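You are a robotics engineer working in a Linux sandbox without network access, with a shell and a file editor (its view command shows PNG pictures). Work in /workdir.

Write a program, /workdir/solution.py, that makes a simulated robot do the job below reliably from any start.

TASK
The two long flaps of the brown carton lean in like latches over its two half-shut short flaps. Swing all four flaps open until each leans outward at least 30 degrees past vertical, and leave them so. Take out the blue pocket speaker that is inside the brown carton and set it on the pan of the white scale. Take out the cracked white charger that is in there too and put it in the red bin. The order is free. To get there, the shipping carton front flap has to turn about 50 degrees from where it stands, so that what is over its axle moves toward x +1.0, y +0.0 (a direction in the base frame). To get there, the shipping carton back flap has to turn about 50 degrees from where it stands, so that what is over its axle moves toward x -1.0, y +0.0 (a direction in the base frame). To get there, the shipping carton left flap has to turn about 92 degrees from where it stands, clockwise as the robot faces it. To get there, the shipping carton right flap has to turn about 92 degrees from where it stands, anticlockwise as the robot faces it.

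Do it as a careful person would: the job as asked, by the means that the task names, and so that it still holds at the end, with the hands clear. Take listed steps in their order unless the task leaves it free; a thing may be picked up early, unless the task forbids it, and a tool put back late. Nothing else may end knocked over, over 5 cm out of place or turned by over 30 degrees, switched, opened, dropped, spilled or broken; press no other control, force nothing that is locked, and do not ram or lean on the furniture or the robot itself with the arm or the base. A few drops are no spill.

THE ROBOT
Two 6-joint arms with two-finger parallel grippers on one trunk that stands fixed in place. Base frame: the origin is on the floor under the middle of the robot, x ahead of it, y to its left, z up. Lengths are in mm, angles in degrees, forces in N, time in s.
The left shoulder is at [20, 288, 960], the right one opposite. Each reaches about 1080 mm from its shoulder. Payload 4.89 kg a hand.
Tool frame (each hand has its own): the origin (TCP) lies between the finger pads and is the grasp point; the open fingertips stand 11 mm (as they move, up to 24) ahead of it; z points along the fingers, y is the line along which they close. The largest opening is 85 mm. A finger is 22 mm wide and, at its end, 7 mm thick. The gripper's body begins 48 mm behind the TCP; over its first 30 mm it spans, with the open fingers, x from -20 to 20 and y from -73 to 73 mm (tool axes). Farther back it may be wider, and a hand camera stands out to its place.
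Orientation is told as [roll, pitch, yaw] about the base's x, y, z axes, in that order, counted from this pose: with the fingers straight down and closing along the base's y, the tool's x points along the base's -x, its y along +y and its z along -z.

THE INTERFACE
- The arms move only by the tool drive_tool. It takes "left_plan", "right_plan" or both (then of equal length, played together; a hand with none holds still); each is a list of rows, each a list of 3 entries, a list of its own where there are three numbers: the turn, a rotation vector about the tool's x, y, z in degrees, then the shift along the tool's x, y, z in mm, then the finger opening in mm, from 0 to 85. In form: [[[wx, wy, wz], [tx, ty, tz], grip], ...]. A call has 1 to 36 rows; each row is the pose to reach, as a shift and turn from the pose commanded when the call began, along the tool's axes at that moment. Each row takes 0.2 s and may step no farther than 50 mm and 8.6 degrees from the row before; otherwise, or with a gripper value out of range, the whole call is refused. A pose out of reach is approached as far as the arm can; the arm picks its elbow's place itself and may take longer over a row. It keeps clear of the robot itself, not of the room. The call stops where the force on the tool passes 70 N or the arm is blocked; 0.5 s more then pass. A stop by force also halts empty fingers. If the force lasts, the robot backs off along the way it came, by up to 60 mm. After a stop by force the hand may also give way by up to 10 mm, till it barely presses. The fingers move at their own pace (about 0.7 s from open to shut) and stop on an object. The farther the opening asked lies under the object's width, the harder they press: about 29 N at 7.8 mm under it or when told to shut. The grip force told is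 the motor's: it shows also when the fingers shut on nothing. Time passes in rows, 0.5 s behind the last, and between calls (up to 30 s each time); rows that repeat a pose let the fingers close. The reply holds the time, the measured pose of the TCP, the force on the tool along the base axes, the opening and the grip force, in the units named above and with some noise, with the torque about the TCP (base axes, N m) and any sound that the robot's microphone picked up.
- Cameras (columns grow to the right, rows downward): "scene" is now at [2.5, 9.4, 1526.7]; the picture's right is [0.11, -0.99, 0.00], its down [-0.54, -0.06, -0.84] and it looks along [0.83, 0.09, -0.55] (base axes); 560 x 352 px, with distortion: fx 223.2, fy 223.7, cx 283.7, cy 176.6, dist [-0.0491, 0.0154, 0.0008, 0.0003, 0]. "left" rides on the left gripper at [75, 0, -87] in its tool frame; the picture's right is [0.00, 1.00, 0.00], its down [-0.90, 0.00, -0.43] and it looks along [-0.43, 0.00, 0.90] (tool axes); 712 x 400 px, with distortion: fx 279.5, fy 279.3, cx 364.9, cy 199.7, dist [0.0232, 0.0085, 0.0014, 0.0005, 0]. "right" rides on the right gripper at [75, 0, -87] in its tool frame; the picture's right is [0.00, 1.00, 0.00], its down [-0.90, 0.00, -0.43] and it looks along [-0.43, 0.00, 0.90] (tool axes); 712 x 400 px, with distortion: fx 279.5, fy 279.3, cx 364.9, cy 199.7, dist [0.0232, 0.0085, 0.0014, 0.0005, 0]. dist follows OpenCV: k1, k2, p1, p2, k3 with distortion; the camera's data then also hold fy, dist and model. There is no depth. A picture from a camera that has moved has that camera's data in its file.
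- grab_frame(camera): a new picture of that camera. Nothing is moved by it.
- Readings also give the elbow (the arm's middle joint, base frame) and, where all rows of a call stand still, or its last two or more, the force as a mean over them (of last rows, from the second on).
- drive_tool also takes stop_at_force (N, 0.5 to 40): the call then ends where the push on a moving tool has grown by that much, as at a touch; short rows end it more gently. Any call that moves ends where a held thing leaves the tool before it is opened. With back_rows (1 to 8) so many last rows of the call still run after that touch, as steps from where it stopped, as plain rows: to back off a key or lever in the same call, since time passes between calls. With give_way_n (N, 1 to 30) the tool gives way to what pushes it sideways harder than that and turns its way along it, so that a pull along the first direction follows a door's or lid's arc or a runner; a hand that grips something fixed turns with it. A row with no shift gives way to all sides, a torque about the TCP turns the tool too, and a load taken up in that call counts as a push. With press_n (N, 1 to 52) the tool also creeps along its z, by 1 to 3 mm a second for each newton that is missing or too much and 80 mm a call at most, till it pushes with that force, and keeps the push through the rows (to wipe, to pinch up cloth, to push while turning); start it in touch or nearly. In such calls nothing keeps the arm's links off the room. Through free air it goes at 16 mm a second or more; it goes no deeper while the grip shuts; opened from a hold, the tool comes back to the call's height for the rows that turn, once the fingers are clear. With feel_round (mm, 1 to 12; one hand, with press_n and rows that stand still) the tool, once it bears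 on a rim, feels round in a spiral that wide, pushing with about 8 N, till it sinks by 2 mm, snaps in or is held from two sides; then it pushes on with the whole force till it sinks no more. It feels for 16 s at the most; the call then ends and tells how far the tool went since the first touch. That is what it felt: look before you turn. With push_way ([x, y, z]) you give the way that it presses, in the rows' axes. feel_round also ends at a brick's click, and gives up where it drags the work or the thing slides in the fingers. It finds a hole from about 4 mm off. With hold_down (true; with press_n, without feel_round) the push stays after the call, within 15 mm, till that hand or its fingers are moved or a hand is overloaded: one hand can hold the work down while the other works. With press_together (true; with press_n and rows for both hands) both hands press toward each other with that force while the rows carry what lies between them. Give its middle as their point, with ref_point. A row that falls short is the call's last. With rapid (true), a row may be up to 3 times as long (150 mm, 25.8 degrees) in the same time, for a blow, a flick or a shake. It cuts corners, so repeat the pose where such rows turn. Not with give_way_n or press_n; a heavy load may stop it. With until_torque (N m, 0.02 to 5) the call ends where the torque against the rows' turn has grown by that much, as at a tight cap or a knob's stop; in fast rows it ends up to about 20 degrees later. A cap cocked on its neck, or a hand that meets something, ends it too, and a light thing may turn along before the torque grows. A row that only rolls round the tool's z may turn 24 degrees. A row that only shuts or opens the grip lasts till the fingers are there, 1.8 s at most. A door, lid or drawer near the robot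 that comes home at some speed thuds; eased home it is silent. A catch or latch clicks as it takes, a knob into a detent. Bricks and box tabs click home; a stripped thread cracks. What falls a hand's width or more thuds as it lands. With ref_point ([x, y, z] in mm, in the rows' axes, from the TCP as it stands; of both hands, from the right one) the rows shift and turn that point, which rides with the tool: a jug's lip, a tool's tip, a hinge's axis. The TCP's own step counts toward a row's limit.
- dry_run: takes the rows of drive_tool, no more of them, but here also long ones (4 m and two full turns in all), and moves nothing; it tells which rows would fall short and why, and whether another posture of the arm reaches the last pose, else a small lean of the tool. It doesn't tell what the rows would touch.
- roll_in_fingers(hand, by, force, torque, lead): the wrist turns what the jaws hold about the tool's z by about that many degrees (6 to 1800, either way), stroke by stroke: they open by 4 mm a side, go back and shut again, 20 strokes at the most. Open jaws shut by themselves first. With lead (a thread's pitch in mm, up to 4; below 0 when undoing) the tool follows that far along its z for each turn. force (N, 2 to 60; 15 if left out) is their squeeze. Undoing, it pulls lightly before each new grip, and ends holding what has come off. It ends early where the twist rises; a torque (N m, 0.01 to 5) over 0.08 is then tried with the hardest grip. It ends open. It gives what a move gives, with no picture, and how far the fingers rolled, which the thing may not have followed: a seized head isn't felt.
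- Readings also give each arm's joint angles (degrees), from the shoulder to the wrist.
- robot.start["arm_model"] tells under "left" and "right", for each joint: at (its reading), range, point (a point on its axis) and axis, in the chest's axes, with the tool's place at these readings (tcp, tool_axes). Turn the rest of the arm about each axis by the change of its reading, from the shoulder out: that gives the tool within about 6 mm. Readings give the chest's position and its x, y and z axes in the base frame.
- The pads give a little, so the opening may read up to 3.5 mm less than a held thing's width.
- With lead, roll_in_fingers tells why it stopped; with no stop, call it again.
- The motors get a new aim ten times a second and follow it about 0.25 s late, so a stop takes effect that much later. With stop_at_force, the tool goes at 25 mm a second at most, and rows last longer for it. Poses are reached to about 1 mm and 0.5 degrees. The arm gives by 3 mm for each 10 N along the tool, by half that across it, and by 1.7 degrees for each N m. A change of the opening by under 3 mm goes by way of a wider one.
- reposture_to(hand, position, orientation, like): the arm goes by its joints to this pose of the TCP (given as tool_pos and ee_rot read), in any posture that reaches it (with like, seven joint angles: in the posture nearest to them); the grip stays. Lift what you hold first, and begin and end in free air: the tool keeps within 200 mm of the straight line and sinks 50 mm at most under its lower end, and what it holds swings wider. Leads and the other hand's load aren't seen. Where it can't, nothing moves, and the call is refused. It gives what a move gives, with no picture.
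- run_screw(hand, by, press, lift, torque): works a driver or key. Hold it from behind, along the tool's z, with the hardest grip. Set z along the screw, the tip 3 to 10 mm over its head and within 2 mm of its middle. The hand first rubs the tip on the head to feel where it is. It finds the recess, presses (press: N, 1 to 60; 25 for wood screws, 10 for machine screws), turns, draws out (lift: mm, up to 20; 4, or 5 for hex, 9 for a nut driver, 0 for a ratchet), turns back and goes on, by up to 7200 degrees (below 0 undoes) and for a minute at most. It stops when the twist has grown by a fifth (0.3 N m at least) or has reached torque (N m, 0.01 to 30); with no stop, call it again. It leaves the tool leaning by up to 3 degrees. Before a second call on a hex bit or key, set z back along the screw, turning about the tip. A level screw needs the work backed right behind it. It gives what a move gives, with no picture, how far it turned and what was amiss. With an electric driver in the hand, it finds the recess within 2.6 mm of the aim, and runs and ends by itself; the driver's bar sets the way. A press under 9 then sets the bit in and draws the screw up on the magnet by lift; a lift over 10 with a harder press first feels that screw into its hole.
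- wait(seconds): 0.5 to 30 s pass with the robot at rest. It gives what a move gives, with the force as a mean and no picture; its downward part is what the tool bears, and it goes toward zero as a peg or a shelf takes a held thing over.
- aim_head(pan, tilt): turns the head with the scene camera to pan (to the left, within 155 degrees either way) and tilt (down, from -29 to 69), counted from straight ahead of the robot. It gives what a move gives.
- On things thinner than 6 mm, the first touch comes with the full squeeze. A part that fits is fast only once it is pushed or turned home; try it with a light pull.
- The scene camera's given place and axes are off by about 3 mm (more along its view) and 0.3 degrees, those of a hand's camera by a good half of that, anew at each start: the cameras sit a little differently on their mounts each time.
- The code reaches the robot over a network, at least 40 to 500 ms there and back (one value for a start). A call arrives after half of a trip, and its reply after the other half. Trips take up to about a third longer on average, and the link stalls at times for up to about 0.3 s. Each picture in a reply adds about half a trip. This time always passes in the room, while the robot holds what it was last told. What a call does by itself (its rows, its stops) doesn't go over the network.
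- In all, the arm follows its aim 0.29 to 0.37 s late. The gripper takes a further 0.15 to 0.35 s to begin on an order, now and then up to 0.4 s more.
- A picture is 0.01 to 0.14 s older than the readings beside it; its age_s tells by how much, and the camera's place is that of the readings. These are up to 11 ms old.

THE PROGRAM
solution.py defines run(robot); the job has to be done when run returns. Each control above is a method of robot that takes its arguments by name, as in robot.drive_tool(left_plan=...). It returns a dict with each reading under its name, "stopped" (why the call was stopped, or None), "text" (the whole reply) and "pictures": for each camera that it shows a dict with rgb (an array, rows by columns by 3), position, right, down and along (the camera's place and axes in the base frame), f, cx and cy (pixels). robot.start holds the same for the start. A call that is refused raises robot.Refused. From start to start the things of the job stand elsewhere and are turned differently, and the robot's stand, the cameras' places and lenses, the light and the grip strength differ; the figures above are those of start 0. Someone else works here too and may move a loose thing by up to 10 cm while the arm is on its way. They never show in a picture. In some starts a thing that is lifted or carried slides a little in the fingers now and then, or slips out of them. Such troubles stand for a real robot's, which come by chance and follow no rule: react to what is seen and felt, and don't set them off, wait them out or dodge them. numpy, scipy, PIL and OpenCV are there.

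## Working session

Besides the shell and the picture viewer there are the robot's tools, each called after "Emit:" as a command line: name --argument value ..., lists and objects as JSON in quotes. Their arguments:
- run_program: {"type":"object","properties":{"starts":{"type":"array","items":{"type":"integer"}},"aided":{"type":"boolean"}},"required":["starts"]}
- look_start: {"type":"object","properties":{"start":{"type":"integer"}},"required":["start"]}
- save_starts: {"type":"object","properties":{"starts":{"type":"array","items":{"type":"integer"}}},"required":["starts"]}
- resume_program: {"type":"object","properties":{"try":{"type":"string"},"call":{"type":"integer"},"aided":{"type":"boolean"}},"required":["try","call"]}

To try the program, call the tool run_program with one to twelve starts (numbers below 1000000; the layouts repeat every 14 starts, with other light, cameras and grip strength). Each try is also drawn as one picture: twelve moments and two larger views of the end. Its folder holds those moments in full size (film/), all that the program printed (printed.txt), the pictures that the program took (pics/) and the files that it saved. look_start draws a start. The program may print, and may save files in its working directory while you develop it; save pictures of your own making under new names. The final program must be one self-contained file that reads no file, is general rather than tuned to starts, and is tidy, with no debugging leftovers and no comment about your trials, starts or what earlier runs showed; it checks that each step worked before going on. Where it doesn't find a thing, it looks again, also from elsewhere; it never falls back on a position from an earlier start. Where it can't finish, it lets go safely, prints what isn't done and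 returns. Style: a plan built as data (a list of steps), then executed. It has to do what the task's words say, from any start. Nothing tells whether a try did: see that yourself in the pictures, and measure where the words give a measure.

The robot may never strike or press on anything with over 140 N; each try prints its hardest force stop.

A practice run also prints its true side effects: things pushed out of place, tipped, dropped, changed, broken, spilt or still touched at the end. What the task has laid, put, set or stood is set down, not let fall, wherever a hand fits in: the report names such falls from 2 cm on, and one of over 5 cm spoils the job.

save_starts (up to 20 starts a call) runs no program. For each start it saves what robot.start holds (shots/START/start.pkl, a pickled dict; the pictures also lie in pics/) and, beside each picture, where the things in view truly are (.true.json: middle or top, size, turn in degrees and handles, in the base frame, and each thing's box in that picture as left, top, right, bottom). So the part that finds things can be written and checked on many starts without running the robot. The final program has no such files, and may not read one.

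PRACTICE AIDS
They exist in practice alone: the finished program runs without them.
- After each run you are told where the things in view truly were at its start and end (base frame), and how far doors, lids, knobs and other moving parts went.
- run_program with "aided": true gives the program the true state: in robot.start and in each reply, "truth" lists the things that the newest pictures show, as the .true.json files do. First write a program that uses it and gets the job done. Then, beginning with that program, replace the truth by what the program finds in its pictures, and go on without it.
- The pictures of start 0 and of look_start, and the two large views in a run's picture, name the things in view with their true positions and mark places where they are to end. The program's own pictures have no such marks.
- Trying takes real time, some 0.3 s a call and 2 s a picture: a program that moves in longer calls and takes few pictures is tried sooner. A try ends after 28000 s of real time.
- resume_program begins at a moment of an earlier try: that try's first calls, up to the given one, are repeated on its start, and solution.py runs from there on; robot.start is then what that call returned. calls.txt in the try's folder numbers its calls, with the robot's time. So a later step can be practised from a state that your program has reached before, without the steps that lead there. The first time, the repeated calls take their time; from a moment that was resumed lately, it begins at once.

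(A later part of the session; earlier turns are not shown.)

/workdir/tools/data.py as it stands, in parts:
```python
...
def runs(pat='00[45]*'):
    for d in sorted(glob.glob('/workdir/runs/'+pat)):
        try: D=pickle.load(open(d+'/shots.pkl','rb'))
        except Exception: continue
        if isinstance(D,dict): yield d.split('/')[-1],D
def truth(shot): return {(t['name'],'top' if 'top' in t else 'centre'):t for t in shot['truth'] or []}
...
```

```bash
cd /workdir && cat parts/50_job.py parts/90_dev.py
```

```text
# ---------------------------------------------------------------- the job

class Job:
    """What is known of the bench, and the steps of the plan.

    A step is called again and again: it looks, gives True if it finds its work done, and else does some of it.
    """

    def __init__(self, robot):
        self.body = Body(robot)
        self.carton = self.scale = self.bin = None
        self.flaps = {name: flap.ajar for name, flap in FLAPS.items()}
        self.pushed = set()
        self.things = {}
        self.carried = None
        self.hemmed_in = False
        self.at_work = None

    def solids(self, but):
        """Everything that an arm has to keep clear of; surfaces to stand things on get some slack."""
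        bench = Block(self.carton.x, 0, BENCH_Z - 100, 0, (3000, 3000, 100))
        solids = [bench.solid(15), self.scale.solid(15), *self.carton.walls(4), *self.bin.walls(BIN_WALL)]
        solids += [flap_solid(self.carton, FLAPS[name], angle) for name, angle in self.flaps.items()]
        return solids + [thing.solid() for name, thing in self.things.items() if name != but]

    def floor_for(self, name):
        """A function that gives the height on which the thing would rest at some points."""
        floors = [(self.carton, BENCH_Z + CARTON_FLOOR), (self.scale, self.scale.top), (self.bin, BENCH_Z + BIN_FLOOR)]
        if name == "charger" and "speaker" in self.things:
            floors.append((self.things["speaker"], self.things["speaker"].top))
        return lambda points: np.max([np.where(place.covers(points), z, BENCH_Z) for place, z in floors], axis=0)

    def planner(self, name, least):
        return Planner(self.body.arms, name, self.things[name], self.solids(but=name), least)

    def hand_for(self, point):
        return "left" if point[1] > (self.carton.y + self.scale.y) / 2 else "right"

    def use(self, hand):
        """Give the space over the bench to this hand."""
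        if self.at_work == OTHER[hand]:
            self.body.park(self.at_work)
        self.at_work = hand

    def look(self, hand, target, distance, spin=0.0):
        self.use(hand)
        self.body.grip[hand] = 85.0
        self.body.point_at(hand, target, distance, spin)
        if self.body.opening(hand) < 80:
            self.body.set_grip(hand, 85.0)
        return self.body.view(hand)

    # ------------------------------------------------------------ the carton, the scale and the bin

    def survey(self):
        self.clear_hands()
        for pan, tilt in ((0, 38), (20, 42), (-20, 42), (0, 50)):
            self.body.aim_head(pan, tilt)
            view = self.body.view("scene")
            self.carton = self.carton or find_carton(view, None, self.flaps)
            self.scale, self.bin = self.scale or find_scale(view, None), self.bin or find_bin(view, None)
            if self.carton and self.scale and self.bin:
                break
        else:
            raise Stuck("they are not all in sight")
        self.body.aim_head(np.degrees(np.arctan2(self.scale.y, self.scale.x)), 38)
        for spin in (0.0, 45.0):
            view = self.look("right", (self.scale.foot + self.bin.foot) / 2, 400.0, spin)
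            scale, red_bin = find_scale(view, self.scale), find_bin(view, self.bin)
            self.scale, self.bin = scale or self.scale, red_bin or self.bin
            if scale and red_bin:
                return True
        return False

    def look_at_carton(self):
        """Find the carton anew from above and from the head, and measure the flaps that have been pushed."""
        for back in (200.0, 120.0):
            views = self.look("left", self.carton.to_base([-back, 0, 170]), 300.0), self.body.view("scene")
            near, far = (find_carton(view, self.carton, self.flaps) for view in views)
            if near and far:
                break
        if not (near or far):
            raise Stuck("the carton is out of sight")
        self.carton = near or self.carton
        for name in self.pushed:
            self.flaps[name] = flap_angle([pair for pair in zip(views, (near, far)) if pair[1]], name)

    def still_in_place(self, goal, hand):
        """Look at the bin or the scale from the hand over it and from the head; follow it if it has been moved."""
        find, known = {"bin": find_bin, "scale": find_scale}[goal], getattr(self, goal)
        seen = [place for place in (find(self.body.view(camera), known) for camera in (hand, "scene")) if place]
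        if not seen or any(agree(place, known, 22.0) for place in seen):
            return True
        setattr(self, goal, seen[0])
        return False

    # ------------------------------------------------------------ the flaps

    def open_flaps(self, *names):
        self.look_at_carton()
        shut = [name for name in names if self.flaps[name] < FLAP_ENOUGH]
        for name in shut:
            self.push_flap(name)
        return not shut

    def push_flap(self, name):
        """Dip the shut fingers in behind the flap's edge and sweep it outward along its arc."""
        body, flap = self.body, FLAPS[name]
        spin = self.carton.yaw + (0.0 if flap.bearing % 180 == 0 else -90.0)

        def pushing(angle, lean):
            hinge, outward, _, up = flap_frame(self.carton, flap, angle)
            if angle < 0:
                touch, inward = hinge + FLAP_LENGTH * up - FLAP_BITE * UP, -outward
            else:
                touch, inward = hinge + (FLAP_LENGTH - FLAP_BITE) * up, np.cross(np.cross(outward, UP), up)
            pose = np.r_[touch, lean * heading(self.carton.yaw)[:2], spin]
            axes = tool_axes(pose)[0]
            pose[:3] += (2 + np.abs(inward @ axes) @ (11, 7, 0)) * inward - fingertip(0) * axes[:, 2]
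            return pose

        for lean in range(0, 50, 5):
            sweep = np.array([pushing(angle, lean) for angle in np.linspace(flap.ajar - 14, FLAP_AIM, 28)])
            if body.arms["left"].posture(sweep)[0].min() > 25:
                break
        inward = np.r_[-heading(self.carton.yaw + flap.bearing), 0, 0, 0]
        body.grip["left"] = 0.0
        body.travel("left", raised(sweep[0] + 6 * inward, 60))
        if not body.feel("left", sweep[0] + 6 * inward, force=6.0):
            body.drive("left", np.vstack([sweep, sweep[-1:]]), stop_at_force=6.0)
            self.pushed.add(name)
            self.flaps[name] = FLAP_AIM
        body.move("left", raised(body.pose("left"), 35) + 10 * inward)

    # ------------------------------------------------------------ finding the things

    def places_to_look(self, name):
        last = self.things[name].foot if name in self.things else self.carton.foot
        others = [self.carton.foot, self.scale.foot, self.bin.foot]
        others += [last + 220 * heading(bearing) for bearing in (180, -90, 0, 90)]
        return [last] + sorted((place for place in others if np.linalg.norm(place - last) > 60),
                               key=lambda place: np.linalg.norm(place - last))

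    def locate(self, name):
        """Look where the thing was last, then wherever it may have got to; a faint outline must show in two views."""
        faint = []
        for place, spin in itertools.product(self.places_to_look(name), (-90.0, 0.0)):
            hand = self.hand_for(place)
            view = self.look(hand, place, 330.0, spin if hand == "left" else spin + 90)
            speaker = find_by_outline(view, "speaker", ways_to_lie("speaker"), place, 190, self.floor_for("speaker"))
            if speaker:
                self.things["speaker"] = speaker
            charger = find_by_marks(view, place, 190, self.floor_for("charger"))
            if not charger and name == "charger":
                outline = find_by_outline(view, name, ways_to_lie(name), place, 190, self.floor_for(name))
                charger = outline if outline and any(agree(outline, other, 12.0) for other in faint) else None
                faint += [outline] if outline else []
            if charger:
                self.things["charger"] = charger
            if {"speaker": speaker, "charger": charger}[name]:
                return
        raise Stuck(f"the {name} is nowhere to be seen")

    def lies_as_planned(self, name, hand):
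        """Look from the hand that is about to take the thing."""
        view, thing, floor_at = self.body.view(hand), self.things[name], self.floor_for(name)
        reach = thing.size[0] / 2
        seen = find_by_marks(view, thing.foot, reach, floor_at) if name == "charger" else None
        seen = seen or find_by_outline(view, name, [thing.size], thing.foot, reach, floor_at, least=0.25, closed=0.0)
        return seen is not None and agree(seen, thing, 11.0)

    def has_arrived(self, name, goal):
        thing = self.things[name]
        if goal == "bin":
            return bool(self.bin.covers(thing.foot, -15.0))
        return bool(pan_of(self.scale).covers(thing.corners(), 6.0).all())

    # ------------------------------------------------------------ moving the things

    def bring(self, name, goal):
        if self.carried:
            self.set_down(goal, *self.carried)
            return False
        self.locate(name)
        if self.has_arrived(name, goal):
            return True
        near_hand = self.hand_for(self.things[name].foot)
        hemmed_in, self.hemmed_in = self.hemmed_in, False
        for least in (GOOD_ROOM, TIGHT_ROOM):
            planner = self.planner(name, least)
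            for relay, hand in itertools.product((False, True), (near_hand, OTHER[near_hand])):
                hold, grasp = planner.best_hold(hand, *self.spots(planner, goal, hand, relay))
                if hold and not (hemmed_in and least < GOOD_ROOM):
                    self.pick_up(name, hold, grasp, relay)
                    return False
        self.drag(name, near_hand)
        return False

    def spots(self, planner, goal, hand, relay):
        """Where the hand may set the thing down, and the costs; for a relay, where the other hand can take over."""
        spots, costs = bin_spots(self.bin) if goal == "bin" else pan_spots(self.scale, planner.size)
        if not relay:
            return spots, costs
        between, between_costs = relay_spots(self.scale, planner.size)
        return between, between_costs + planner.relay_costs(OTHER[hand], between, spots, costs)

    def approach(self, name, hand, reach, opening):
        """Bring the hand over the thing; tells whether that still lies there."""
        self.use(hand)
        self.body.grip[hand] = opening
        self.body.travel(hand, reach.top())
        self.body.move(hand, reach.above(110), step=25.0)
        return self.lies_as_planned(name, hand)

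    def pick_up(self, name, hold, grasp, relay):
        body, hand, size = self.body, hold.hand, self.things[name].size
        if self.approach(name, hand, grasp, open_width(size)):
            self.hemmed_in = body.feel(hand, grasp.pose)
            if not self.hemmed_in and self.lies_as_planned(name, hand):
                body.set_grip(hand, 0.0)
                if abs(body.opening(hand) - size[1]) < 7:
                    self.carried, body.held[hand] = (name, hold, relay), size[1]
                else:
                    body.set_grip(hand, open_width(size))
        body.move(hand, grasp.top(), step=25.0)

    def drag(self, name, hand):
        """Put the shut fingertips on the thing and draw it to where the hand fits round it."""
        shift, reach = self.planner(name, GOOD_ROOM).best_drag(hand, self.floor_for(name))
        if not reach:
            shift, reach = self.planner(name, TIGHT_ROOM).best_drag(hand, self.floor_for(name))
        if not reach:
            raise Stuck(f"there is no room to take the {name}")
        body, aside = self.body, np.r_[shift, 0, 0, 0]
        self.approach(name, hand, reach, open_width(self.things[name].size))
        body.set_grip(hand, 0.0)
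        if body.feel(hand, reach.above(-8), force=3.0) and body.pose(hand)[2] < reach.pose[2] + 15:
            here = body.pose(hand)
            body.drive(hand, densify([here, here + aside], 3.0), press_n=5.0, push_way=(-UP @ body.axes(hand)).tolist())
        body.move(hand, replace(reach, pose=body.pose(hand)).top(), step=25.0)

    def set_down(self, goal, name, hold, relay):
        body, hand, size = self.body, hold.hand, self.things[name].size
        for least in (GOOD_ROOM, TIGHT_ROOM):
            planner = self.planner(name, least)
            spots, costs = self.spots(planner, goal, hand, relay)
            _, reach, k = planner.best_spot(hold, spots, costs)
            if reach:
                break
        else:
            spots, costs = relay_spots(self.scale, size)
            _, reach, k = planner.best_spot(hold, spots, costs)
            if not reach:
                raise Stuck(f"there is no room to set the {name} down")
        body.travel(hand, reach.above(170), step=25.0)
        if self.still_in_place("bin" if self.bin.covers(spots[k, :3]) else "scale", hand):
            if self.lower(hand, reach):
                self.things[name] = Block(*spots[k], size)
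                self.let_go()
        body.rise(hand)

    def lower(self, hand, reach):
        """Lower the held thing until it is borne, and flat if it hangs askew; tells whether it got down."""
        body = self.body
        if body.feel(hand, reach.above(25)) or body.feel(hand, reach.above(-12), force=4.0, step=2.5):
            if 5 < body.pose(hand)[2] - reach.pose[2] < 45:
                body.feel(hand, reach.pose, force=8.0, step=2.5)
        return body.pose(hand)[2] - reach.pose[2] < 28

    def let_go(self):
        name, hold, _ = self.carried
        self.carried = self.body.held[hold.hand] = None
        self.body.set_grip(hold.hand, open_width(self.things[name].size))

    def clear_hands(self):
        for hand in OTHER:
            self.body.park(hand)
        self.at_work = None
        return True

    # ------------------------------------------------------------ troubles

    def recover(self):
        """After an interrupted move: note where a lost thing fell, and get clear."""
        if self.carried and not self.body.held[self.carried[1].hand]:
            x, y = self.body.pose(self.carried[1].hand)[:2]
            self.things[self.carried[0]] = replace(self.things[self.carried[0]], x=x, y=y)
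            self.carried = None
        if self.at_work:
            self.body.rise(self.at_work)

    def give_up(self):
        """Lower what is still in the hand until it touches, let go and get clear."""
        if self.carried:
            hand = self.carried[1].hand
            here = self.body.pose(hand)
            self.body.feel(hand, raised(here, BENCH_Z + 20 - here[2]))
            self.let_go()
        self.recover()

    def carry_out(self, step):
        interrupted = False
        for _ in range(step.rounds):
            try:
                if interrupted:
                    interrupted = False
                    self.recover()
                if step.action(self, *step.arguments):
                    return
            except Interrupted:
                interrupted = True
        raise Stuck("it did not work out")


@dataclass(frozen=True)
class Step:
    words: str
    action: object
    arguments: tuple = ()
    rounds: int = 4
    vital: bool = False


PLAN = [
    Step("find the carton, the scale and the bin", Job.survey, vital=True),
    Step("open the long flaps", Job.open_flaps, ("back", "front")),
    Step("open the short flaps", Job.open_flaps, ("right", "left")),
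    Step("put the charger in the bin", Job.bring, ("charger", "bin"), rounds=20),
    Step("set the speaker on the scale", Job.bring, ("speaker", "scale"), rounds=20),
    Step("leave the charger in the bin", Job.bring, ("charger", "bin"), rounds=8),
    Step("leave all four flaps open", Job.open_flaps, tuple(FLAPS)),
    Step("clear the hands", Job.clear_hands),
]


def run(robot):
    job = Job(robot)
    for number, step in enumerate(PLAN):
        try:
            job.carry_out(step)
        except (Stuck, robot.Refused) as reason:
            print(f"Not done: {step.words} ({reason}).")
            with contextlib.suppress(Interrupted, robot.Refused):
                job.give_up()
            if step.vital:
                print("Not done either:", "; ".join(later.words for later in PLAN[number + 1:]))
                return


# ---- development wrapper
import pickle as _pk, sys as _sys, traceback as _tb, time as _tm
_run=run
def _fmt(x):
    if isinstance(x,Block): return 'B(%.0f %.0f %.0f yaw %.0f h%.0f)'%(x.x,x.y,x.z,x.yaw,x.size[2])
    if isinstance(x,Reach): return 'R(%s%s)'%(x.pose.round().astype(int).tolist(),' slant' if x.slanted else '')
    if isinstance(x,Hold): return 'H(%s %.0f %.0f)'%(x.hand,x.tilt,x.shift)
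    if isinstance(x,(tuple,list)): return '('+' '.join(_fmt(k) for k in x)+')'
    if isinstance(x,(float,np.floating)): return '%.2f'%x
    if isinstance(x,np.ndarray): return str(x.round(1).tolist()) if x.size<7 else '..'
    return str(x) if isinstance(x,(str,int,bool,np.bool_,type(None))) else '.'
_last={}
def _log(owner,name,before=False,quiet=False):
    f=owner[name] if isinstance(owner,dict) else getattr(owner,name)
    def g(*a,**k):
        if before: print('>>',name,_fmt(a[1:]))
        r=f(*a,**k)
        if quiet: _last['s']=r[0]
        elif not before: print('==',name,_fmt([x for x in a if isinstance(x,str)]),_fmt(r),'s=%.2f'%_last.pop('s') if 's' in _last else '')
        return r
    g.__code__=g.__code__.replace(co_name='_')
    if isinstance(owner,dict): owner[name]=g
    else: setattr(owner,name,g)
for _n in('find_carton','find_scale','find_bin','flap_angle','find_by_marks','find_by_outline'): _log(globals(),_n)
_log(globals(),'match_marks',quiet=True); _log(View,'fit',quiet=True)
for _n in('pick_up','set_down','drag','recover','give_up','push_flap'): _log(Job,_n,before=True)
for _n in('lies_as_planned','still_in_place','has_arrived','lower'): _log(Job,_n)
class _Rec:
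    def __init__(s,r): s.r=r; s.start=r.start; s.shots=[]; s.n=0; s.last=r.start; s.Refused=r.Refused
    def __getattr__(s,k):
        def call(**kw):
            d=getattr(s.r,k)(**kw); s.n+=1
            f=_sys._getframe(1); names=[]
            while f and len(names)<5:
                if f.f_code.co_name[0] not in '_<': names.append(f.f_code.co_name)
                f=f.f_back
            if k=='grab_frame':
                print('  shot',len(s.shots),'call',s.n,kw['camera'])
                s.shots.append(dict(call=s.n,cam=kw['camera'],pic=d['pictures'][kw['camera']],truth=d.get('truth'),by=names,reading={a:b for a,b in s.last.items() if a not in('pictures','truth','arm_model')}))
            elif 'time' in d:
                s.last=d; h='left' if 'left_plan' in kw else 'right'
                print(' ',s.n,d['time'],'/'.join(names[1:4]),h,d[h+'_tool_pos'],d[h+'_ee_rot'],'F',d[h+'_ft_force'],'g',d[h+'_grip_width'],d['stopped'] or '',[l for l in d['text'].split('\n') if 'sound' in l or 'hear' in l or 'short' in l] or '')
            return d
        return call
def run(robot):
    r=_Rec(robot)
    try: _run(r)
    finally:
        _pk.dump(dict(start={k:v for k,v in robot.start.items() if k!='pictures'},shots=r.shots),open('shots.pkl','wb')); print(('cpu %.1f'%_tm.process_time()).ljust(1500))
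```

```bash
cd /workdir && cat tools/data.py tools/ev1.py tools/sheet.py; ls runs; ls runs/006_start9; cut -c1-220 runs/006_start9/printed.txt | sed -n 60,260p
```

```text
import pickle,glob,sys,cv2,numpy as np
def load(parts=('10_head','20_arm','30_see')):
    g={'__name__':'sol'}
    import types; m=types.ModuleType('sol'); sys.modules['sol']=m
    exec(compile(''.join(open(f'/workdir/parts/{p}.py').read() for p in parts),'sol','exec'),m.__dict__); return m
def runs(pat='00[45]*'):
    for d in sorted(glob.glob('/workdir/runs/'+pat)):
        try: D=pickle.load(open(d+'/shots.pkl','rb'))
        except Exception: continue
        if isinstance(D,dict): yield d.split('/')[-1],D
def truth(shot): return {(t['name'],'top' if 'top' in t else 'centre'):t for t in shot['truth'] or []}
def proj(pic,P):
    K=np.array([[pic['f'],0,pic['cx']],[0,pic['fy'],pic['cy']],[0,0,1]]); R=np.array([pic['right'],pic['down'],pic['along']])
    return cv2.projectPoints((np.atleast_2d(P).astype(float)-pic['position'])@R.T,np.zeros(3),np.zeros(3),K,np.array(pic['dist']))[0][:,0]
import sys,time; sys.path.insert(0,'/workdir/tools')
from data import *
m=load(); np.set_printoptions(precision=1,suppress=True,linewidth=200)
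class Fake:
    def __init__(s,start): s.start=start
def mkview(D,s):
    b=m.Body(Fake(D['start'])); b.reading=s['reading']
    return m.View(s['pic'],[b.arms[h].outline(b.pose(h)[None],b.opening(h),4) for h in m.OTHER])
def tb(T,what):
    if what=='carton':
        for n,(dx,dy) in (('back',(113,0)),('front',(-113,0)),('left',(0,153)),('right',(0,-153))):
            p=T.get((f'shipping carton {n} flap','centre'))
            if p: return m.Block(p['pivot'][0]+dx,p['pivot'][1]+dy,860,0,m.CARTON_SIZE)
    if what=='scale':
        p=T.get(('parcel scale pan','top')); return p and m.Block(p['top'][0]-20,p['top'][1],860,p['yaw']+90,m.SCALE_SIZE)
    if what=='bin':
        p=T.get(('reject bin','centre')); return p and m.Block(*p['centre'][:2],860,p['yaw']+90,m.BIN_SIZE)
    if what in m.THING_SIZE:
        p=T.get(({'speaker':'pocket speaker','charger':'cracked wall charger'}[what],'centre'))
        if p: c=np.array(p['centre'])+m.heading(p['yaw']+90)*m.PRONGS[what]/2; return m.Block(c[0],c[1],p['foot_top_z'][0],p['yaw']+90,m.THING_SIZE[what])
def err(a,b,per=360):
    if a is None or b is None: return f'{"None" if a is None else "notruth":>18}'
    return '%5.1f %5.1f %6.1f'%(a.x-b.x,a.y-b.y,m.wrapped(a.yaw-b.yaw,per))
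def show(v,img,parts,k=3,pad=30,size=(600,400)):
    allp=v.project(np.vstack([p for p,c in parts]))[0]; lo=np.clip(allp.min(0)-pad,0,None); hi=np.minimum(allp.max(0)+pad,img.shape[1::-1]); k=min(size[0]/(hi-lo)[0],size[1]/(hi-lo)[1])
    im=cv2.warpAffine(np.clip(img,0,255).astype(np.uint8),np.array([[k,0,-lo[0]*k],[0,k,-lo[1]*k]]),size,flags=cv2.INTER_LINEAR)
    if im.ndim==2: im=cv2.cvtColor(im,cv2.COLOR_GRAY2BGR)
    for C,col in parts:
        P=((v.project(C)[0]-lo)*k).round().astype(int)
        for a,b in m.BOX_EDGES: cv2.line(im,tuple(map(int,P[a])),tuple(map(int,P[b])),col,1)
    return im
def grid_out(ims,cols):
    ims=ims+[ims[0]*0]*(-len(ims)%cols); cv2.imwrite('/workdir/view/a.png',np.vstack([np.hstack(ims[i:i+cols]) for i in range(0,len(ims),cols)]))
def floor_fn(T):
    c,s,b=tb(T,'carton'),tb(T,'scale'),tb(T,'bin')
    def f(P):
        z=np.full(P.shape[:-1],860.)
        for blk,h in ((c,6),(s,18),(b,4)):
            if blk: z=np.where(blk.covers(P),860.+h,z)
        return z
    return f
import sys,pickle,cv2,numpy as np
def sheet(ims,cols=4,w=445,h=250,out='view/a.png'):
    t=[]
    for lab,im in ims:
        im=cv2.resize(im,(w,h),interpolation=cv2.INTER_AREA); cv2.putText(im,lab,(3,14),0,.45,(0,255,255),1); t.append(im)
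    while len(t)%cols: t.append(t[0]*0)
    cv2.imwrite('/workdir/'+out,np.vstack([np.hstack(t[i:i+cols]) for i in range(0,len(t),cols)]))
if __name__=='__main__':
    S=pickle.load(open(sys.argv[1]+'/shots.pkl','rb'))['shots']
    idx=[int(a) for a in sys.argv[2:]] or range(len(S))
    big=len(idx)<=6
    sheet([(f"{i} c{S[i]['call']} {S[i]['cam']} {S[i]['by'][1]}",S[i]['pic']['rgb'][...,::-1].copy()) for i in idx],*((2,712,400) if big else (4,400,225)))
002_start0
003_start0
004_start4
005_start11
005_start12
005_start19
005_start2
005_start3
005_start8
006_start1
006_start10
006_start5
006_start6
006_start7
006_start9
calls.txt
film
film.png
pics
printed.txt
shots.pkl
solution.py
>> push_flap (back)
  37 115.9 move/travel/push_flap left [774.9, 246.6, 1200.6] [-0.1, -0.1, 0.2] F [0.1, -0.1, -0.3] g 0.0  
  38 119.7 feel/push_flap/open_flaps left [774.6, 245.0, 1138.6] [-0.1, -0.1, 0.7] F [-1.1, 0.0, -0.1] g 0.0  
  39 126.7 push_flap/open_flaps/carry_out left [655.0, 243.1, 1110.5] [0.3, 0.1, 0.7] F [0.1, 0.8, -0.2] g 0.0  
  40 128.2 move/push_flap/open_flaps left [665.2, 243.6, 1145.7] [0.3, 0.2, 0.7] F [0.2, 0.3, 0.1] g 0.0  
Not done: open the long flaps (it did not work out).
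>> give_up ()
>> recover ()
  41 129.8 move/rise/recover left [666.5, 243.2, 1185.8] [0.3, 0.2, 0.7] F [-0.5, -0.9, 0.2] g 0.0  
  42 133.6 move/travel/point_at left [634.8, 244.2, 1328.0] [-0.1, 0.1, 0.2] F [-0.3, -0.1, 0.0] g 85.2  
  shot 10 call 43 left
  shot 11 call 44 scene
== find_carton () B(834 246 860 yaw 1 h170) s=0.48
== find_carton () B(854 253 860 yaw 2 h170) s=0.61
== flap_angle (back) 21.00 
== flap_angle (front) 61.00 
>> push_flap (right)
  45 142.3 move/travel/push_flap left [835.8, 284.1, 1145.2] [0.0, 0.1, -89.7] F [0.1, 0.0, 0.0] g 0.0  
  46 146.2 feel/push_flap/open_flaps left [832.6, 284.8, 1083.4] [-0.1, 0.1, -89.2] F [0.0, 0.8, -0.1] g 0.0  
  47 155.8 push_flap/open_flaps/carry_out left [832.6, 463.7, 1105.4] [0.2, 0.0, -89.5] F [0.7, -0.3, -0.1] g 0.0  
  48 157.4 move/push_flap/open_flaps left [833.1, 453.5, 1139.7] [0.2, 0.0, -89.5] F [0.4, 0.0, 0.3] g 0.0  
>> push_flap (left)
  49 161.4 move/travel/push_flap left [824.1, 206.8, 1146.0] [19.9, 0.0, -89.4] F [-0.2, 0.0, -0.2] g 0.0  
  50 165.3 feel/push_flap/open_flaps left [828.8, 210.0, 1081.4] [19.9, 0.0, -89.4] F [-0.2, 0.0, -0.4] g 0.0  
  51 175.0 push_flap/open_flaps/carry_out left [829.0, 29.5, 1106.0] [20.4, 0.0, -89.4] F [-0.4, 1.1, 0.0] g 0.0  
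  52 176.6 move/push_flap/open_flaps left [828.4, 37.8, 1142.9] [20.4, 0.0, -89.4] F [0.1, 0.4, -0.4] g 0.0  
  53 182.6 move/travel/point_at left [634.5, 245.2, 1331.4] [-0.2, 0.2, 0.1] F [-0.1, 0.8, -0.1] g 85.2  
  shot 12 call 54 left
  shot 13 call 55 scene
== find_carton () B(835 246 860 yaw 0 h170) s=0.43
== find_carton () B(851 259 860 yaw -1 h170) s=0.63
== flap_angle (left) 65.00 
== flap_angle (right) 57.00 
== flap_angle (back) 21.00 
== flap_angle (front) 61.00 
  56 190.6 move/travel/point_at left [811.4, 252.8, 1186.5] [3.8, -0.7, -89.7] F [-0.2, -0.4, 0.0] g 85.2  
  shot 14 call 57 left
== find_by_outline (speaker) B(830 191 866 yaw -90 h46) s=0.66
== find_by_marks () B(832 310 866 yaw 89 h26) s=0.87
== has_arrived (charger bin) False 
>> drag (charger left)
  58 203.3 move/travel/approach left [763.0, 310.3, 1184.9] [-5.7, 19.4, 28.6] F [0.4, 0.6, 0.1] g 66.6  
  59 205.9 move/approach/drag left [831.0, 314.2, 1022.2] [-5.4, 19.0, 29.1] F [0.4, 0.3, 0.9] g 66.6  
  shot 15 call 60 left
== find_by_marks () B(831 307 866 yaw 89 h26) s=0.88
== lies_as_planned (charger left) True 
  61 209.0 drag/bring/carry_out left [831.1, 314.2, 1022.4] [-5.5, 19.0, 29.1] F [-0.5, -0.5, -0.5] g 0.0  
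  62 214.7 feel/drag/bring left [829.8, 312.2, 918.3] [-5.1, 19.4, 29.2] F [-0.1, -0.4, 0.2] g 0.0 stopped in row 24 (left hand): the force on the tool changed by as much as was asked; the commanded pose now lies on the 
  63 217.9 drag/bring/carry_out left [804.5, 297.5, 918.2] [-5.1, 19.2, 29.2] F [1.2, 2.0, 6.9] g 0.0  
  64 221.3 move/drag/bring left [764.0, 299.8, 1180.6] [-5.2, 19.4, 29.2] F [0.6, -0.8, 0.7] g 0.0  
  65 228.1 move/travel/point_at left [811.6, 311.1, 1197.3] [3.0, -0.4, -89.8] F [0.4, -0.4, -0.5] g 84.5  
  shot 16 call 66 left
== find_by_outline (speaker) B(830 191 866 yaw 88 h46) s=0.67
== find_by_marks () B(807 296 866 yaw 88 h26) s=0.85
== has_arrived (charger bin) False 
>> pick_up (charger H(left 15 0) R([810, 300, 898, -13, -15, 88]) True)
  67 242.5 move/travel/approach left [769.8, 300.3, 1184.2] [12.5, 14.8, 89.4] F [0.6, 0.3, 0.6] g 65.8  
  68 244.2 move/travel/approach left [770.0, 299.5, 1185.3] [11.9, 14.8, 89.8] F [0.4, -0.9, 0.2] g 65.8  
  69 247.0 move/approach/pick_up left [809.6, 299.2, 1011.4] [12.4, 14.9, 89.4] F [-0.5, 0.2, 0.5] g 65.8  
  shot 17 call 70 left
== find_by_marks () B(808 292 866 yaw 89 h26) s=0.87
== lies_as_planned (charger left) True 
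  71 253.4 feel/pick_up/bring left [808.0, 299.0, 896.3] [12.4, 14.9, 89.4] F [-0.1, -0.6, -1.5] g 65.8  
  shot 18 call 72 left
== find_by_marks () B(808 291 866 yaw 89 h26) s=0.83
== lies_as_planned (charger left) True 
  73 256.9 pick_up/bring/carry_out left [808.0, 299.0, 896.5] [12.4, 14.9, 89.4] F [0.1, 0.5, -0.4] g 49.8  
  74 260.6 move/pick_up/bring left [771.9, 301.0, 1184.2] [12.5, 15.2, 90.0] F [0.5, 0.7, -0.8] g 49.8  
>> set_down (bin charger H(left 15 0) True)
  75 270.0 move/travel/set_down left [735.2, -6.3, 1183.3] [6.6, 1.6, -87.9] F [0.2, 0.3, 0.0] g 49.8  
  76 274.8 move/travel/set_down left [743.0, -113.8, 1079.0] [0.0, 15.1, -149.9] F [-0.2, 0.9, 0.4] g 49.8  
  shot 19 call 77 left
== find_scale () B(828 -99 860 yaw -1 h18) s=0.35
  shot 20 call 78 scene
== find_scale () B(834 -100 860 yaw -0 h18) s=0.77
== still_in_place (scale left) True 
  79 283.4 feel/lower/set_down left [797.4, -113.5, 938.2] [0.0, 15.1, -149.9] F [1.1, 0.3, -0.3] g 49.8  
  80 286.8 feel/lower/set_down left [796.6, -114.3, 912.2] [0.1, 14.8, -150.0] F [-0.1, 0.4, 0.6] g 48.8 stopped in row 13 (left hand): the force on the tool changed by as much as was asked; the commanded pose now lies o
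== lower (left) True 
  81 288.8 let_go/set_down/bring left [796.5, -114.3, 912.3] [0.1, 14.8, -150.0] F [-0.2, 0.1, -0.4] g 65.9  
  82 292.2 move/rise/set_down left [662.7, -116.1, 1183.4] [0.1, 14.9, -150.0] F [0.2, 0.2, -0.1] g 65.9  
  83 299.8 move/travel/park left [432.6, 422.0, 1302.9] [-0.2, 0.2, -0.2] F [-0.2, 0.6, -0.1] g 65.5  
  84 304.6 move/travel/point_at right [766.0, -126.3, 1204.6] [2.3, -5.4, 0.0] F [0.5, 0.4, 0.3] g 85.0  
  shot 21 call 85 right
== find_by_outline (speaker) None s=0.06
== find_by_marks () B(802 -115 878 yaw -149 h26) s=0.88
== has_arrived (charger bin) False 
>> pick_up (charger H(right -5 0) R([800, -116, 911, 4, 3, 31]) False)
  86 311.4 move/travel/approach right [801.8, -115.5, 1187.0] [0.1, -5.1, 31.2] F [-0.2, 0.1, 0.1] g 66.5  
  87 314.0 move/approach/pick_up right [801.3, -117.3, 1019.8] [-0.1, -5.2, 30.7] F [-0.3, -0.5, -1.2] g 66.5  
  shot 22 call 88 right
== find_by_marks () B(802 -114 878 yaw -149 h26) s=0.85
== lies_as_planned (charger right) True 
  89 320.3 feel/pick_up/bring right [800.3, -115.3, 912.7] [-0.1, -5.1, 31.2] F [0.2, -0.2, 0.1] g 66.0  
  shot 23 call 90 right
== find_by_marks () B(800 -115 878 yaw -149 h26) s=0.84
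== lies_as_planned (charger right) True 
  91 323.1 pick_up/bring/carry_out right [800.3, -115.3, 912.9] [-0.1, -5.1, 31.2] F [-0.8, 0.5, -0.2] g 45.7  
  92 325.6 move/pick_up/bring right [800.7, -117.2, 1071.9] [0.2, -4.8, 31.1] F [0.7, 0.3, -0.3] g 0.2 stopped in row 9 (right hand): the held thing left the tool; the commanded pose is now the measured one 
>> recover ()
  93 327.8 move/rise/recover right [798.7, -116.1, 1185.3] [0.1, -4.9, 31.2] F [-1.0, -0.3, 0.2] g 0.2  
  94 332.0 move/travel/point_at right [770.0, -131.0, 1206.1] [2.2, -5.5, 0.0] F [0.1, 0.3, -0.8] g 85.5  
  shot 24 call 95 right
== find_by_outline (speaker) None s=0.06
== find_by_marks () B(797 -108 878 yaw -129 h26) s=0.89
== has_arrived (charger bin) False 
>> pick_up (charger H(right -5 0) R([796, -109, 911, 3, 4, 51]) False)
  96 339.8 move/travel/approach right [796.6, -108.7, 1184.3] [0.0, -5.3, 51.0] F [0.2, -0.2, 1.0] g 66.4  
  97 342.4 move/approach/pick_up right [797.7, -108.8, 1022.3] [-0.1, -4.7, 51.0] F [0.4, -0.2, 0.1] g 66.4  
  shot 25 call 98 right
== find_by_marks () B(797 -108 878 yaw -129 h26) s=0.87
== lies_as_planned (charger right) True 
  99 349.0 feel/pick_up/bring right [794.9, -108.7, 910.4] [0.2, -5.1, 50.9] F [0.3, 0.5, 0.7] g 66.4  
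  shot 26 call 100 right
== find_by_marks () B(796 -109 878 yaw -129 h26) s=0.79
== lies_as_planned (charger right) True 
  101 352.4 pick_up/bring/carry_out right [794.1, -108.6, 910.5] [0.2, -5.1, 50.9] F [0.8, 0.0, 0.0] g 46.0  
  102 355.8 move/pick_up/bring right [797.2, -108.1, 1184.4] [0.2, -5.1, 50.9] F [-1.3, 0.5, -0.9] g 46.0  
>> set_down (bin charger H(right -5 0) False)
  103 361.3 move/travel/set_down right [660.1, -382.5, 1067.3] [-0.2, -5.2, -6.5] F [0.2, 0.0, -0.2] g 46.0  
  shot 27 call 104 right
== find_bin () B(673 -387 860 yaw 84 h125) s=0.37
  shot 28 call 105 scene
== find_bin () B(676 -388 860 yaw 82 h125) s=0.84
== still_in_place (bin right) True 
  106 370.2 feel/lower/set_down right [658.2, -380.9, 922.7] [-0.2, -5.2, -6.5] F [0.3, 1.0, -0.7] g 46.0  
  107 373.9 feel/lower/set_down right [659.5, -381.3, 896.5] [0.2, -5.2, -7.1] F [0.7, -0.7, 1.8] g 46.0 stopped in row 14 (right hand): the force on the tool changed by as much as was asked; the commanded pose now lies 
== lower (right) True 
  108 376.1 let_go/set_down/bring right [659.5, -381.4, 896.5] [0.2, -5.2, -7.1] F [-1.1, -0.5, -0.8] g 66.3  
  109 379.7 move/rise/set_down right [659.9, -381.7, 1187.2] [0.2, -4.9, -7.1] F [0.2, 1.1, 0.5] g 66.3  
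  110 382.9 move/travel/point_at right [660.1, -381.7, 1192.8] [-0.1, 0.0, -0.2] F [-0.6, -0.3, -0.1] g 85.2  
  shot 29 call 111 right
== find_by_outline (speaker) None s=0.12
== find_by_marks () B(663 -382 864 yaw 173 h26) s=0.88
== has_arrived (charger bin) True 
  112 388.6 move/travel/park right [430.0, -422.1, 1295.6] [0.1, 0.1, 0.3] F [0.0, 0.4, -0.3] g 85.2  
  113 394.2 move/travel/point_at left [803.5, 197.3, 1193.4] [4.8, -1.6, -89.9] F [-0.9, -1.1, 0.1] g 85.3  
  shot 30 call 114 left
== find_by_outline (speaker) B(828 174 866 yaw -86 h46) s=0.69
== find_by_marks () None s=0.51
== has_arrived (speaker scale) False 
>> drag (speaker left)
  115 405.6 move/travel/approach left [773.4, 198.1, 1187.3] [-6.9, 7.1, -0.6] F [0.4, -0.2, -0.1] g 85.3  
  116 408.3 move/approach/drag left [833.2, 195.5, 1043.8] [-7.0, 6.9, -0.2] F [0.0, 0.7, 0.5] g 85.3  
  shot 31 call 117 left
== find_by_outline (speaker) B(826 176 866 yaw -90 h46) s=0.72
== lies_as_planned (speaker left) True 
  118 411.5 drag/bring/carry_out left [833.2, 195.5, 1044.0] [-7.0, 6.9, -0.2] F [-0.2, 0.1, 0.4] g 0.0  
  119 417.2 feel/drag/bring left [827.9, 197.4, 937.1] [-7.3, 6.9, -0.7] F [0.3, -0.4, 1.3] g 0.0 stopped in row 25 (left hand): the force on the tool changed by as much as was asked; the commanded pose now lies on the r
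  120 423.6 drag/bring/carry_out left [823.4, 271.4, 937.1] [-7.5, 6.7, -0.7] F [-0.6, -2.4, 6.0] g 0.0  
  121 426.9 move/drag/bring left [792.9, 272.5, 1182.9] [-7.3, 6.9, -0.7] F [0.1, 0.2, -0.3] g 0.0  
  122 432.5 move/travel/point_at left [798.5, 181.1, 1193.3] [4.7, -1.6, -89.9] F [-0.1, 0.0, 0.0] g 85.1  
  shot 32 call 123 left
== find_by_outline (speaker) B(822 251 866 yaw -88 h46) s=0.67
== find_by_marks () None s=0.50
== has_arrived (speaker scale) False 
>> pick_up (speaker H(left 20 -14) R([822, 267, 904, -11, -20, 92]) True)
  124 446.7 move/travel/approach left [782.3, 265.1, 1186.9] [10.3, 20.3, 88.6] F [-0.4, -0.3, -0.5] g 85.1  
  125 448.5 move/travel/approach left [780.9, 266.8, 1184.3] [12.6, 20.0, 93.7] F [0.6, -0.6, -0.4] g 85.1  
  126 451.1 move/approach/pick_up left [822.9, 269.6, 1015.3] [12.3, 19.7, 94.1] F [-0.8, 1.1, 0.2] g 85.1  
  shot 33 call 127 left
== find_by_outline (speaker) B(824 249 866 yaw -88 h46) s=0.67
== lies_as_planned (speaker left) True 
  128 457.6 feel/pick_up/bring left [821.1, 263.6, 902.8] [12.2, 19.7, 94.1] F [-0.2, -1.1, 0.1] g 85.1  
  shot 34 call 129 left
== find_by_outline (speaker) B(824 249 866 yaw -88 h46) s=0.45
== lies_as_planned (speaker left) True 
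  130 461.0 pick_up/bring/carry_out left [821.3, 263.7, 903.2] [12.2, 19.7, 94.1] F [-0.8, -0.2, 0.0] g 73.2  
  131 464.6 move/pick_up/bring left [780.3, 268.7, 1186.3] [12.7, 20.0, 94.3] F [0.4, -0.1, -1.1] g 73.2  
>> set_down (scale speaker H(left 20 -14) True)
  132 473.7 move/travel/set_down left [735.7, -2.9, 1184.3] [8.3, 3.1, -75.5] F [0.0, -0.6, -1.6] g 71.3  
  133 478.3 move/travel/set_down left [733.6, -98.2, 1086.0] [-0.1, 20.1, -135.3] F [-0.2, -0.7, -2.4] g 69.1  
  shot 35 call 134 left
== find_scale () None s=0.23
  shot 36 call 135 scene
== find_scale () B(834 -100 860 yaw -0 h18) s=0.77
== still_in_place (scale left) True 
  136 487.0 feel/lower/set_down left [790.0, -98.1, 941.4] [-0.1, 20.1, -135.3] F [-0.8, -0.4, -1.8] g 69.1  
  137 490.1 feel/lower/set_down left [788.2, -98.9, 922.6] [0.1, 20.2, -134.7] F [0.9, 0.0, -2.3] g 68.8 stopped in row 11 (left hand): the force on the tool changed by as much as was asked; the commanded pose now lies o
  138 491.9 feel/lower/set_down left [789.0, -97.5, 921.0] [0.5, 20.0, -134.6] F [-1.0, 0.2, -3.1] g 68.1 stopped in row 4 (left hand): the force on the tool changed by as much as was asked; the commanded pose now lies o
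== lower (left) True 
  139 493.9 let_go/set_down/bring left [788.8, -97.7, 922.0] [0.5, 20.0, -134.6] F [0.5, 0.4, -0.2] g 85.4  
  140 497.2 move/rise/set_down left [660.3, -98.1, 1182.4] [0.6, 20.0, -134.6] F [0.7, -0.2, 0.1] g 85.4  
  141 504.4 move/travel/park left [430.4, 418.9, 1302.2] [-0.1, -0.2, -0.1] F [-0.5, 0.5, 0.5] g 85.4  
  142 509.2 move/travel/point_at right [760.7, -102.9, 1204.6] [2.8, -6.4, -0.2] F [1.1, -0.7, 1.0] g 85.2  
  shot 37 call 143 right
== find_by_outline (speaker) B(800 -88 878 yaw 45 h46) s=0.52
== find_by_marks () None s=0.55
== has_arrived (speaker scale) False 
>> pick_up (speaker H(right -5 0) R([800, -89, 917, 4, 4, 45]) False)
  144 517.0 move/travel/approach right [790.4, -89.7, 1187.2] [0.0, -5.2, 45.1] F [-0.1, -0.1, 1.0] g 85.2  
  145 519.6 move/approach/pick_up right [800.4, -91.7, 1026.4] [0.1, -5.0, 45.1] F [0.8, 0.4, 1.0] g 85.2  
  shot 38 call 146 right
== find_by_outline (speaker) B(800 -88 878 yaw 45 h46) s=0.47
== lies_as_planned (speaker right) True 
  147 525.9 feel/pick_up/bring right [798.1, -86.6, 915.9] [0.2, -5.0, 44.6] F [-0.4, 0.0, -1.1] g 85.2  
  shot 39 call 148 right
== find_by_outline (speaker) B(799 -86 878 yaw 47 h46) s=0.29
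== lies_as_planned (speaker right) True 
  149 528.8 pick_up/bring/carry_out right [798.1, -86.7, 916.0] [0.1, -4.9, 44.6] F [0.9, 0.5, 0.7] g 68.0  
  150 532.2 move/pick_up/bring right [790.1, -85.6, 1184.2] [0.1, -5.0, 45.1] F [0.0, 0.6, -2.6] g 68.0  
```

```bash
cd /workdir && cat > tools/track.py <<'E'
import sys; sys.path.insert(0,'/workdir/tools')
from data import *
for name,D in runs(sys.argv[1]):
    print(name); last={}
    for i,s in enumerate(D['shots']):
        T=truth(s); out=[]
        for k,t in T.items():
            n=k[0]
            if 'flap' in n:
                v=np.r_[t['pivot'][:2], t.get('angle',t.get('open',0)) if not isinstance(t.get('open',0),str) else 0]
            elif 'speaker' in n or 'charger' in n or 'reject' in n: v=np.r_[t['centre'],t['yaw']] if 'centre' in t else None
            else: continue
            if v is None: continue
            if n not in last or np.abs(last[n]-v).max()>2: out.append(f"{n.replace('shipping carton ','')} {v.round().astype(int).tolist()}"); last[n]=v
        if out: print('  ',i,'call',s['call'],s['cam'],s['by'][1],'; '.join(out))
E
python3 -c "
import sys; sys.path.insert(0,'tools')
from data import *
n,D=next(runs('006_start9'))
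for t in D['shots'][12]['truth']: print(t)
"; python3 tools/track.py '006*'
```

```text
{'name': 'shipping carton front flap', 'centre': [993.0, 250.0, 1065.0], 'handles': [[1035.0, 250.0, 1091.0]], 'moves': 'turns', 'axis': [0.0, 1.0, 0.0], 'pivot': [945.0, 250.0, 1035.0], 'now': 58.3, 'shut_open': [-90.0, 60.0]}
{'name': 'shipping carton back flap', 'centre': [672.0, 250.0, 1065.0], 'handles': [[630.0, 250.0, 1092.0]], 'moves': 'turns', 'axis': [0.0, -1.0, 0.0], 'pivot': [719.0, 250.0, 1035.0], 'now': 57.3, 'shut_open': [-90.0, 60.0]}
{'name': 'shipping carton left flap', 'centre': [832.0, 49.0, 1061.0], 'handles': [[832.0, 7.0, 1088.0]], 'moves': 'turns', 'axis': [1.0, 0.0, 0.0], 'pivot': [832.0, 97.0, 1030.0], 'now': 57.7, 'shut_open': [-90.0, 60.0]}
{'name': 'shipping carton right flap', 'centre': [832.0, 450.0, 1062.0], 'handles': [[832.0, 492.0, 1091.0]], 'moves': 'turns', 'axis': [-1.0, 0.0, 0.0], 'pivot': [832.0, 403.0, 1030.0], 'now': 55.9, 'shut_open': [-90.0, 60.0]}
{'name': 'pocket speaker', 'centre': [832.0, 190.0, 889.0], 'size': [68.0, 108.0, 46.0], 'yaw': 0.0, 'tilt': 0, 'foot_top_z': [866.0, 912.0]}
{'name': 'parcel scale pan', 'top': [846.0, -100.0, 878.0], 'size': [146.0, 140.0], 'yaw': -90.0}
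{'name': 'cracked wall charger', 'centre': [832.0, 301.0, 879.0], 'size': [46.0, 70.0, 26.0], 'yaw': 0.0, 'tilt': 0, 'foot_top_z': [866.0, 892.0]}
{'name': 'reject bin', 'top': [672.0, -384.0, 864.0], 'size': [136.0, 221.0], 'yaw': -6.0}
006_start1
   0 call 4 scene survey front flap [913, 299, 0]; back flap [687, 299, 0]; left flap [800, 146, 0]; right flap [800, 452, 0]; pocket speaker [800, 239, 889, 0]
   1 call 7 right look reject bin [692, -374, 922, 34]
   4 call 21 left look cracked wall charger [800, 350, 879, 0]
   15 call 54 left still_in_place cracked wall charger [756, -40, 1061, -45]
   17 call 62 right look cracked wall charger [799, -41, 891, -45]
   20 call 71 right still_in_place cracked wall charger [673, -385, 1043, -57]
   22 call 78 right look cracked wall charger [673, -385, 877, -57]
   26 call 90 left still_in_place pocket speaker [775, -48, 1066, 90]
   28 call 99 right look pocket speaker [813, -49, 901, 90]
006_start10
   0 call 4 scene survey front flap [892, 250, 0]; back flap [666, 250, 0]; left flap [779, 97, 0]; right flap [779, 403, 0]; pocket speaker [779, 190, 889, 0]
   1 call 7 right look reject bin [753, -407, 922, -4]
   4 call 21 left look cracked wall charger [779, 301, 879, 0]
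   13 call 49 left still_in_place front flap [895, 255, 0]; back flap [669, 250, 0]; left flap [785, 99, 0]; cracked wall charger [727, -104, 1058, 136]
   15 call 58 right look front flap [905, 251, 0]; back flap [679, 256, 0]; left flap [788, 100, 0]; right flap [795, 406, 0]; pocket speaker [790, 193, 889, -1]; cracked wall charger [753, -107, 891, 136]
   17 call 63 right lies_as_planned cracked wall charger [836, -84, 891, 135]
   21 call 75 right still_in_place cracked wall charger [750, -405, 1045, 86]
   23 call 82 right look cracked wall charger [751, -405, 877, 85]
   27 call 95 left still_in_place pocket speaker [714, -109, 1070, 139]
   29 call 104 right look pocket speaker [766, -112, 901, 138]
   32 call 113 right still_in_place pocket speaker [794, -97, 1065, 90]
   34 call 121 right look pocket speaker [794, -99, 901, 90]
006_start5
   0 call 4 scene survey front flap [863, 297, 0]; back flap [637, 297, 0]; left flap [750, 144, 0]; right flap [750, 450, 0]
   1 call 7 right look reject bin [668, -366, 922, 164]
   4 call 21 left look pocket speaker [750, 237, 889, 0]; cracked wall charger [750, 348, 879, 0]
   13 call 49 left still_in_place cracked wall charger [717, -52, 1060, 165]
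   15 call 57 right look cracked wall charger [718, -53, 891, 164]
   18 call 66 right still_in_place cracked wall charger [664, -366, 1044, 74]
   20 call 73 right look cracked wall charger [667, -367, 877, 74]
   24 call 85 left still_in_place pocket speaker [690, -64, 1072, 13]
   26 call 94 right look pocket speaker [713, -65, 901, 12]
   29 call 103 right still_in_place pocket speaker [760, -56, 1074, 88]
   31 call 110 right look pocket speaker [763, -54, 901, 89]
006_start6
   0 call 4 scene survey front flap [863, 216, 0]; back flap [637, 216, 0]; left flap [750, 63, 0]; right flap [750, 369, 0]; pocket speaker [750, 156, 889, 0]
   1 call 7 right look reject bin [671, -388, 922, 74]
   4 call 21 left look cracked wall charger [750, 267, 879, 0]
   16 call 66 left look cracked wall charger [724, 253, 879, 0]
   18 call 72 left lies_as_planned front flap [866, 221, 0]; back flap [640, 216, 0]; left flap [757, 66, 0]; pocket speaker [755, 158, 889, 1]
   19 call 77 left still_in_place cracked wall charger [697, -136, 1058, 138]
   21 call 86 right look front flap [883, 223, 0]; back flap [657, 236, 0]; left flap [761, 77, 0]; right flap [779, 382, 0]; pocket speaker [767, 170, 889, -3]; cracked wall charger [721, -141, 891, 136]
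   24 call 95 right still_in_place cracked wall charger [674, -386, 1044, 164]
   26 call 102 right look cracked wall charger [671, -387, 877, 164]
   30 call 115 right still_in_place pocket speaker [761, -135, 1060, 75]
   32 call 123 right look pocket speaker [763, -135, 901, 75]
006_start7
   0 call 4 scene survey front flap [913, 340, 0]; back flap [687, 340, 0]; left flap [800, 187, 0]; right flap [800, 493, 0]
   1 call 7 right look reject bin [745, -267, 922, -138]
   4 call 21 left look pocket speaker [800, 280, 889, 0]; cracked wall charger [800, 391, 879, 0]
   16 call 58 left lies_as_planned cracked wall charger [843, 447, 879, -5]
   19 call 71 left look cracked wall charger [837, 373, 879, -5]
   21 call 77 left lies_as_planned front flap [914, 349, 0]; back flap [688, 348, 0]; left flap [801, 195, 0]; right flap [800, 501, 0]; pocket speaker [801, 282, 898, 0]; cracked wall charger [838, 375, 884, -5]
   22 call 82 left still_in_place front flap [910, 346, 0]; back flap [684, 350, 0]; left flap [795, 195, 0]; cracked wall charger [699, -248, 1053, 86]
   24 call 91 right look cracked wall charger [752, -248, 877, 86]
   25 call 94 left look pocket speaker [796, 287, 889, -1]
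   28 call 105 left still_in_place pocket speaker [735, -27, 1072, -179]
   30 call 114 right look pocket speaker [788, -27, 901, -179]
006_start9
   0 call 4 scene survey front flap [945, 250, 0]; back flap [719, 250, 0]; left flap [832, 97, 0]; right flap [832, 403, 0]
   1 call 7 right look reject bin [672, -384, 922, -6]
   2 call 10 left look pocket speaker [832, 190, 889, 0]
   4 call 21 left look cracked wall charger [832, 301, 879, 0]
   16 call 66 left look cracked wall charger [807, 286, 879, 0]
   19 call 77 left still_in_place cracked wall charger [754, -106, 1061, 123]
   21 call 85 right look front flap [939, 241, 0]; back flap [713, 235, 0]; left flap [830, 85, 0]; right flap [822, 391, 0]; pocket speaker [827, 178, 889, 1]; cracked wall charger [809, -110, 891, 122]
   24 call 95 right look cracked wall charger [802, -100, 891, 142]
   27 call 104 right still_in_place cracked wall charger [671, -384, 1048, 84]
   29 call 111 right look cracked wall charger [670, -383, 877, 83]
   32 call 123 left look pocket speaker [823, 251, 889, 2]
   35 call 134 left still_in_place pocket speaker [743, -87, 1066, 136]
   37 call 143 right look front flap [935, 236, 0]; back flap [710, 225, 0]; left flap [830, 77, 0]; right flap [815, 383, 0]; pocket speaker [799, -88, 901, 135]
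   40 call 152 right still_in_place pocket speaker [846, -104, 1071, 121]
   42 call 159 right look pocket speaker [847, -102, 901, 121]
```

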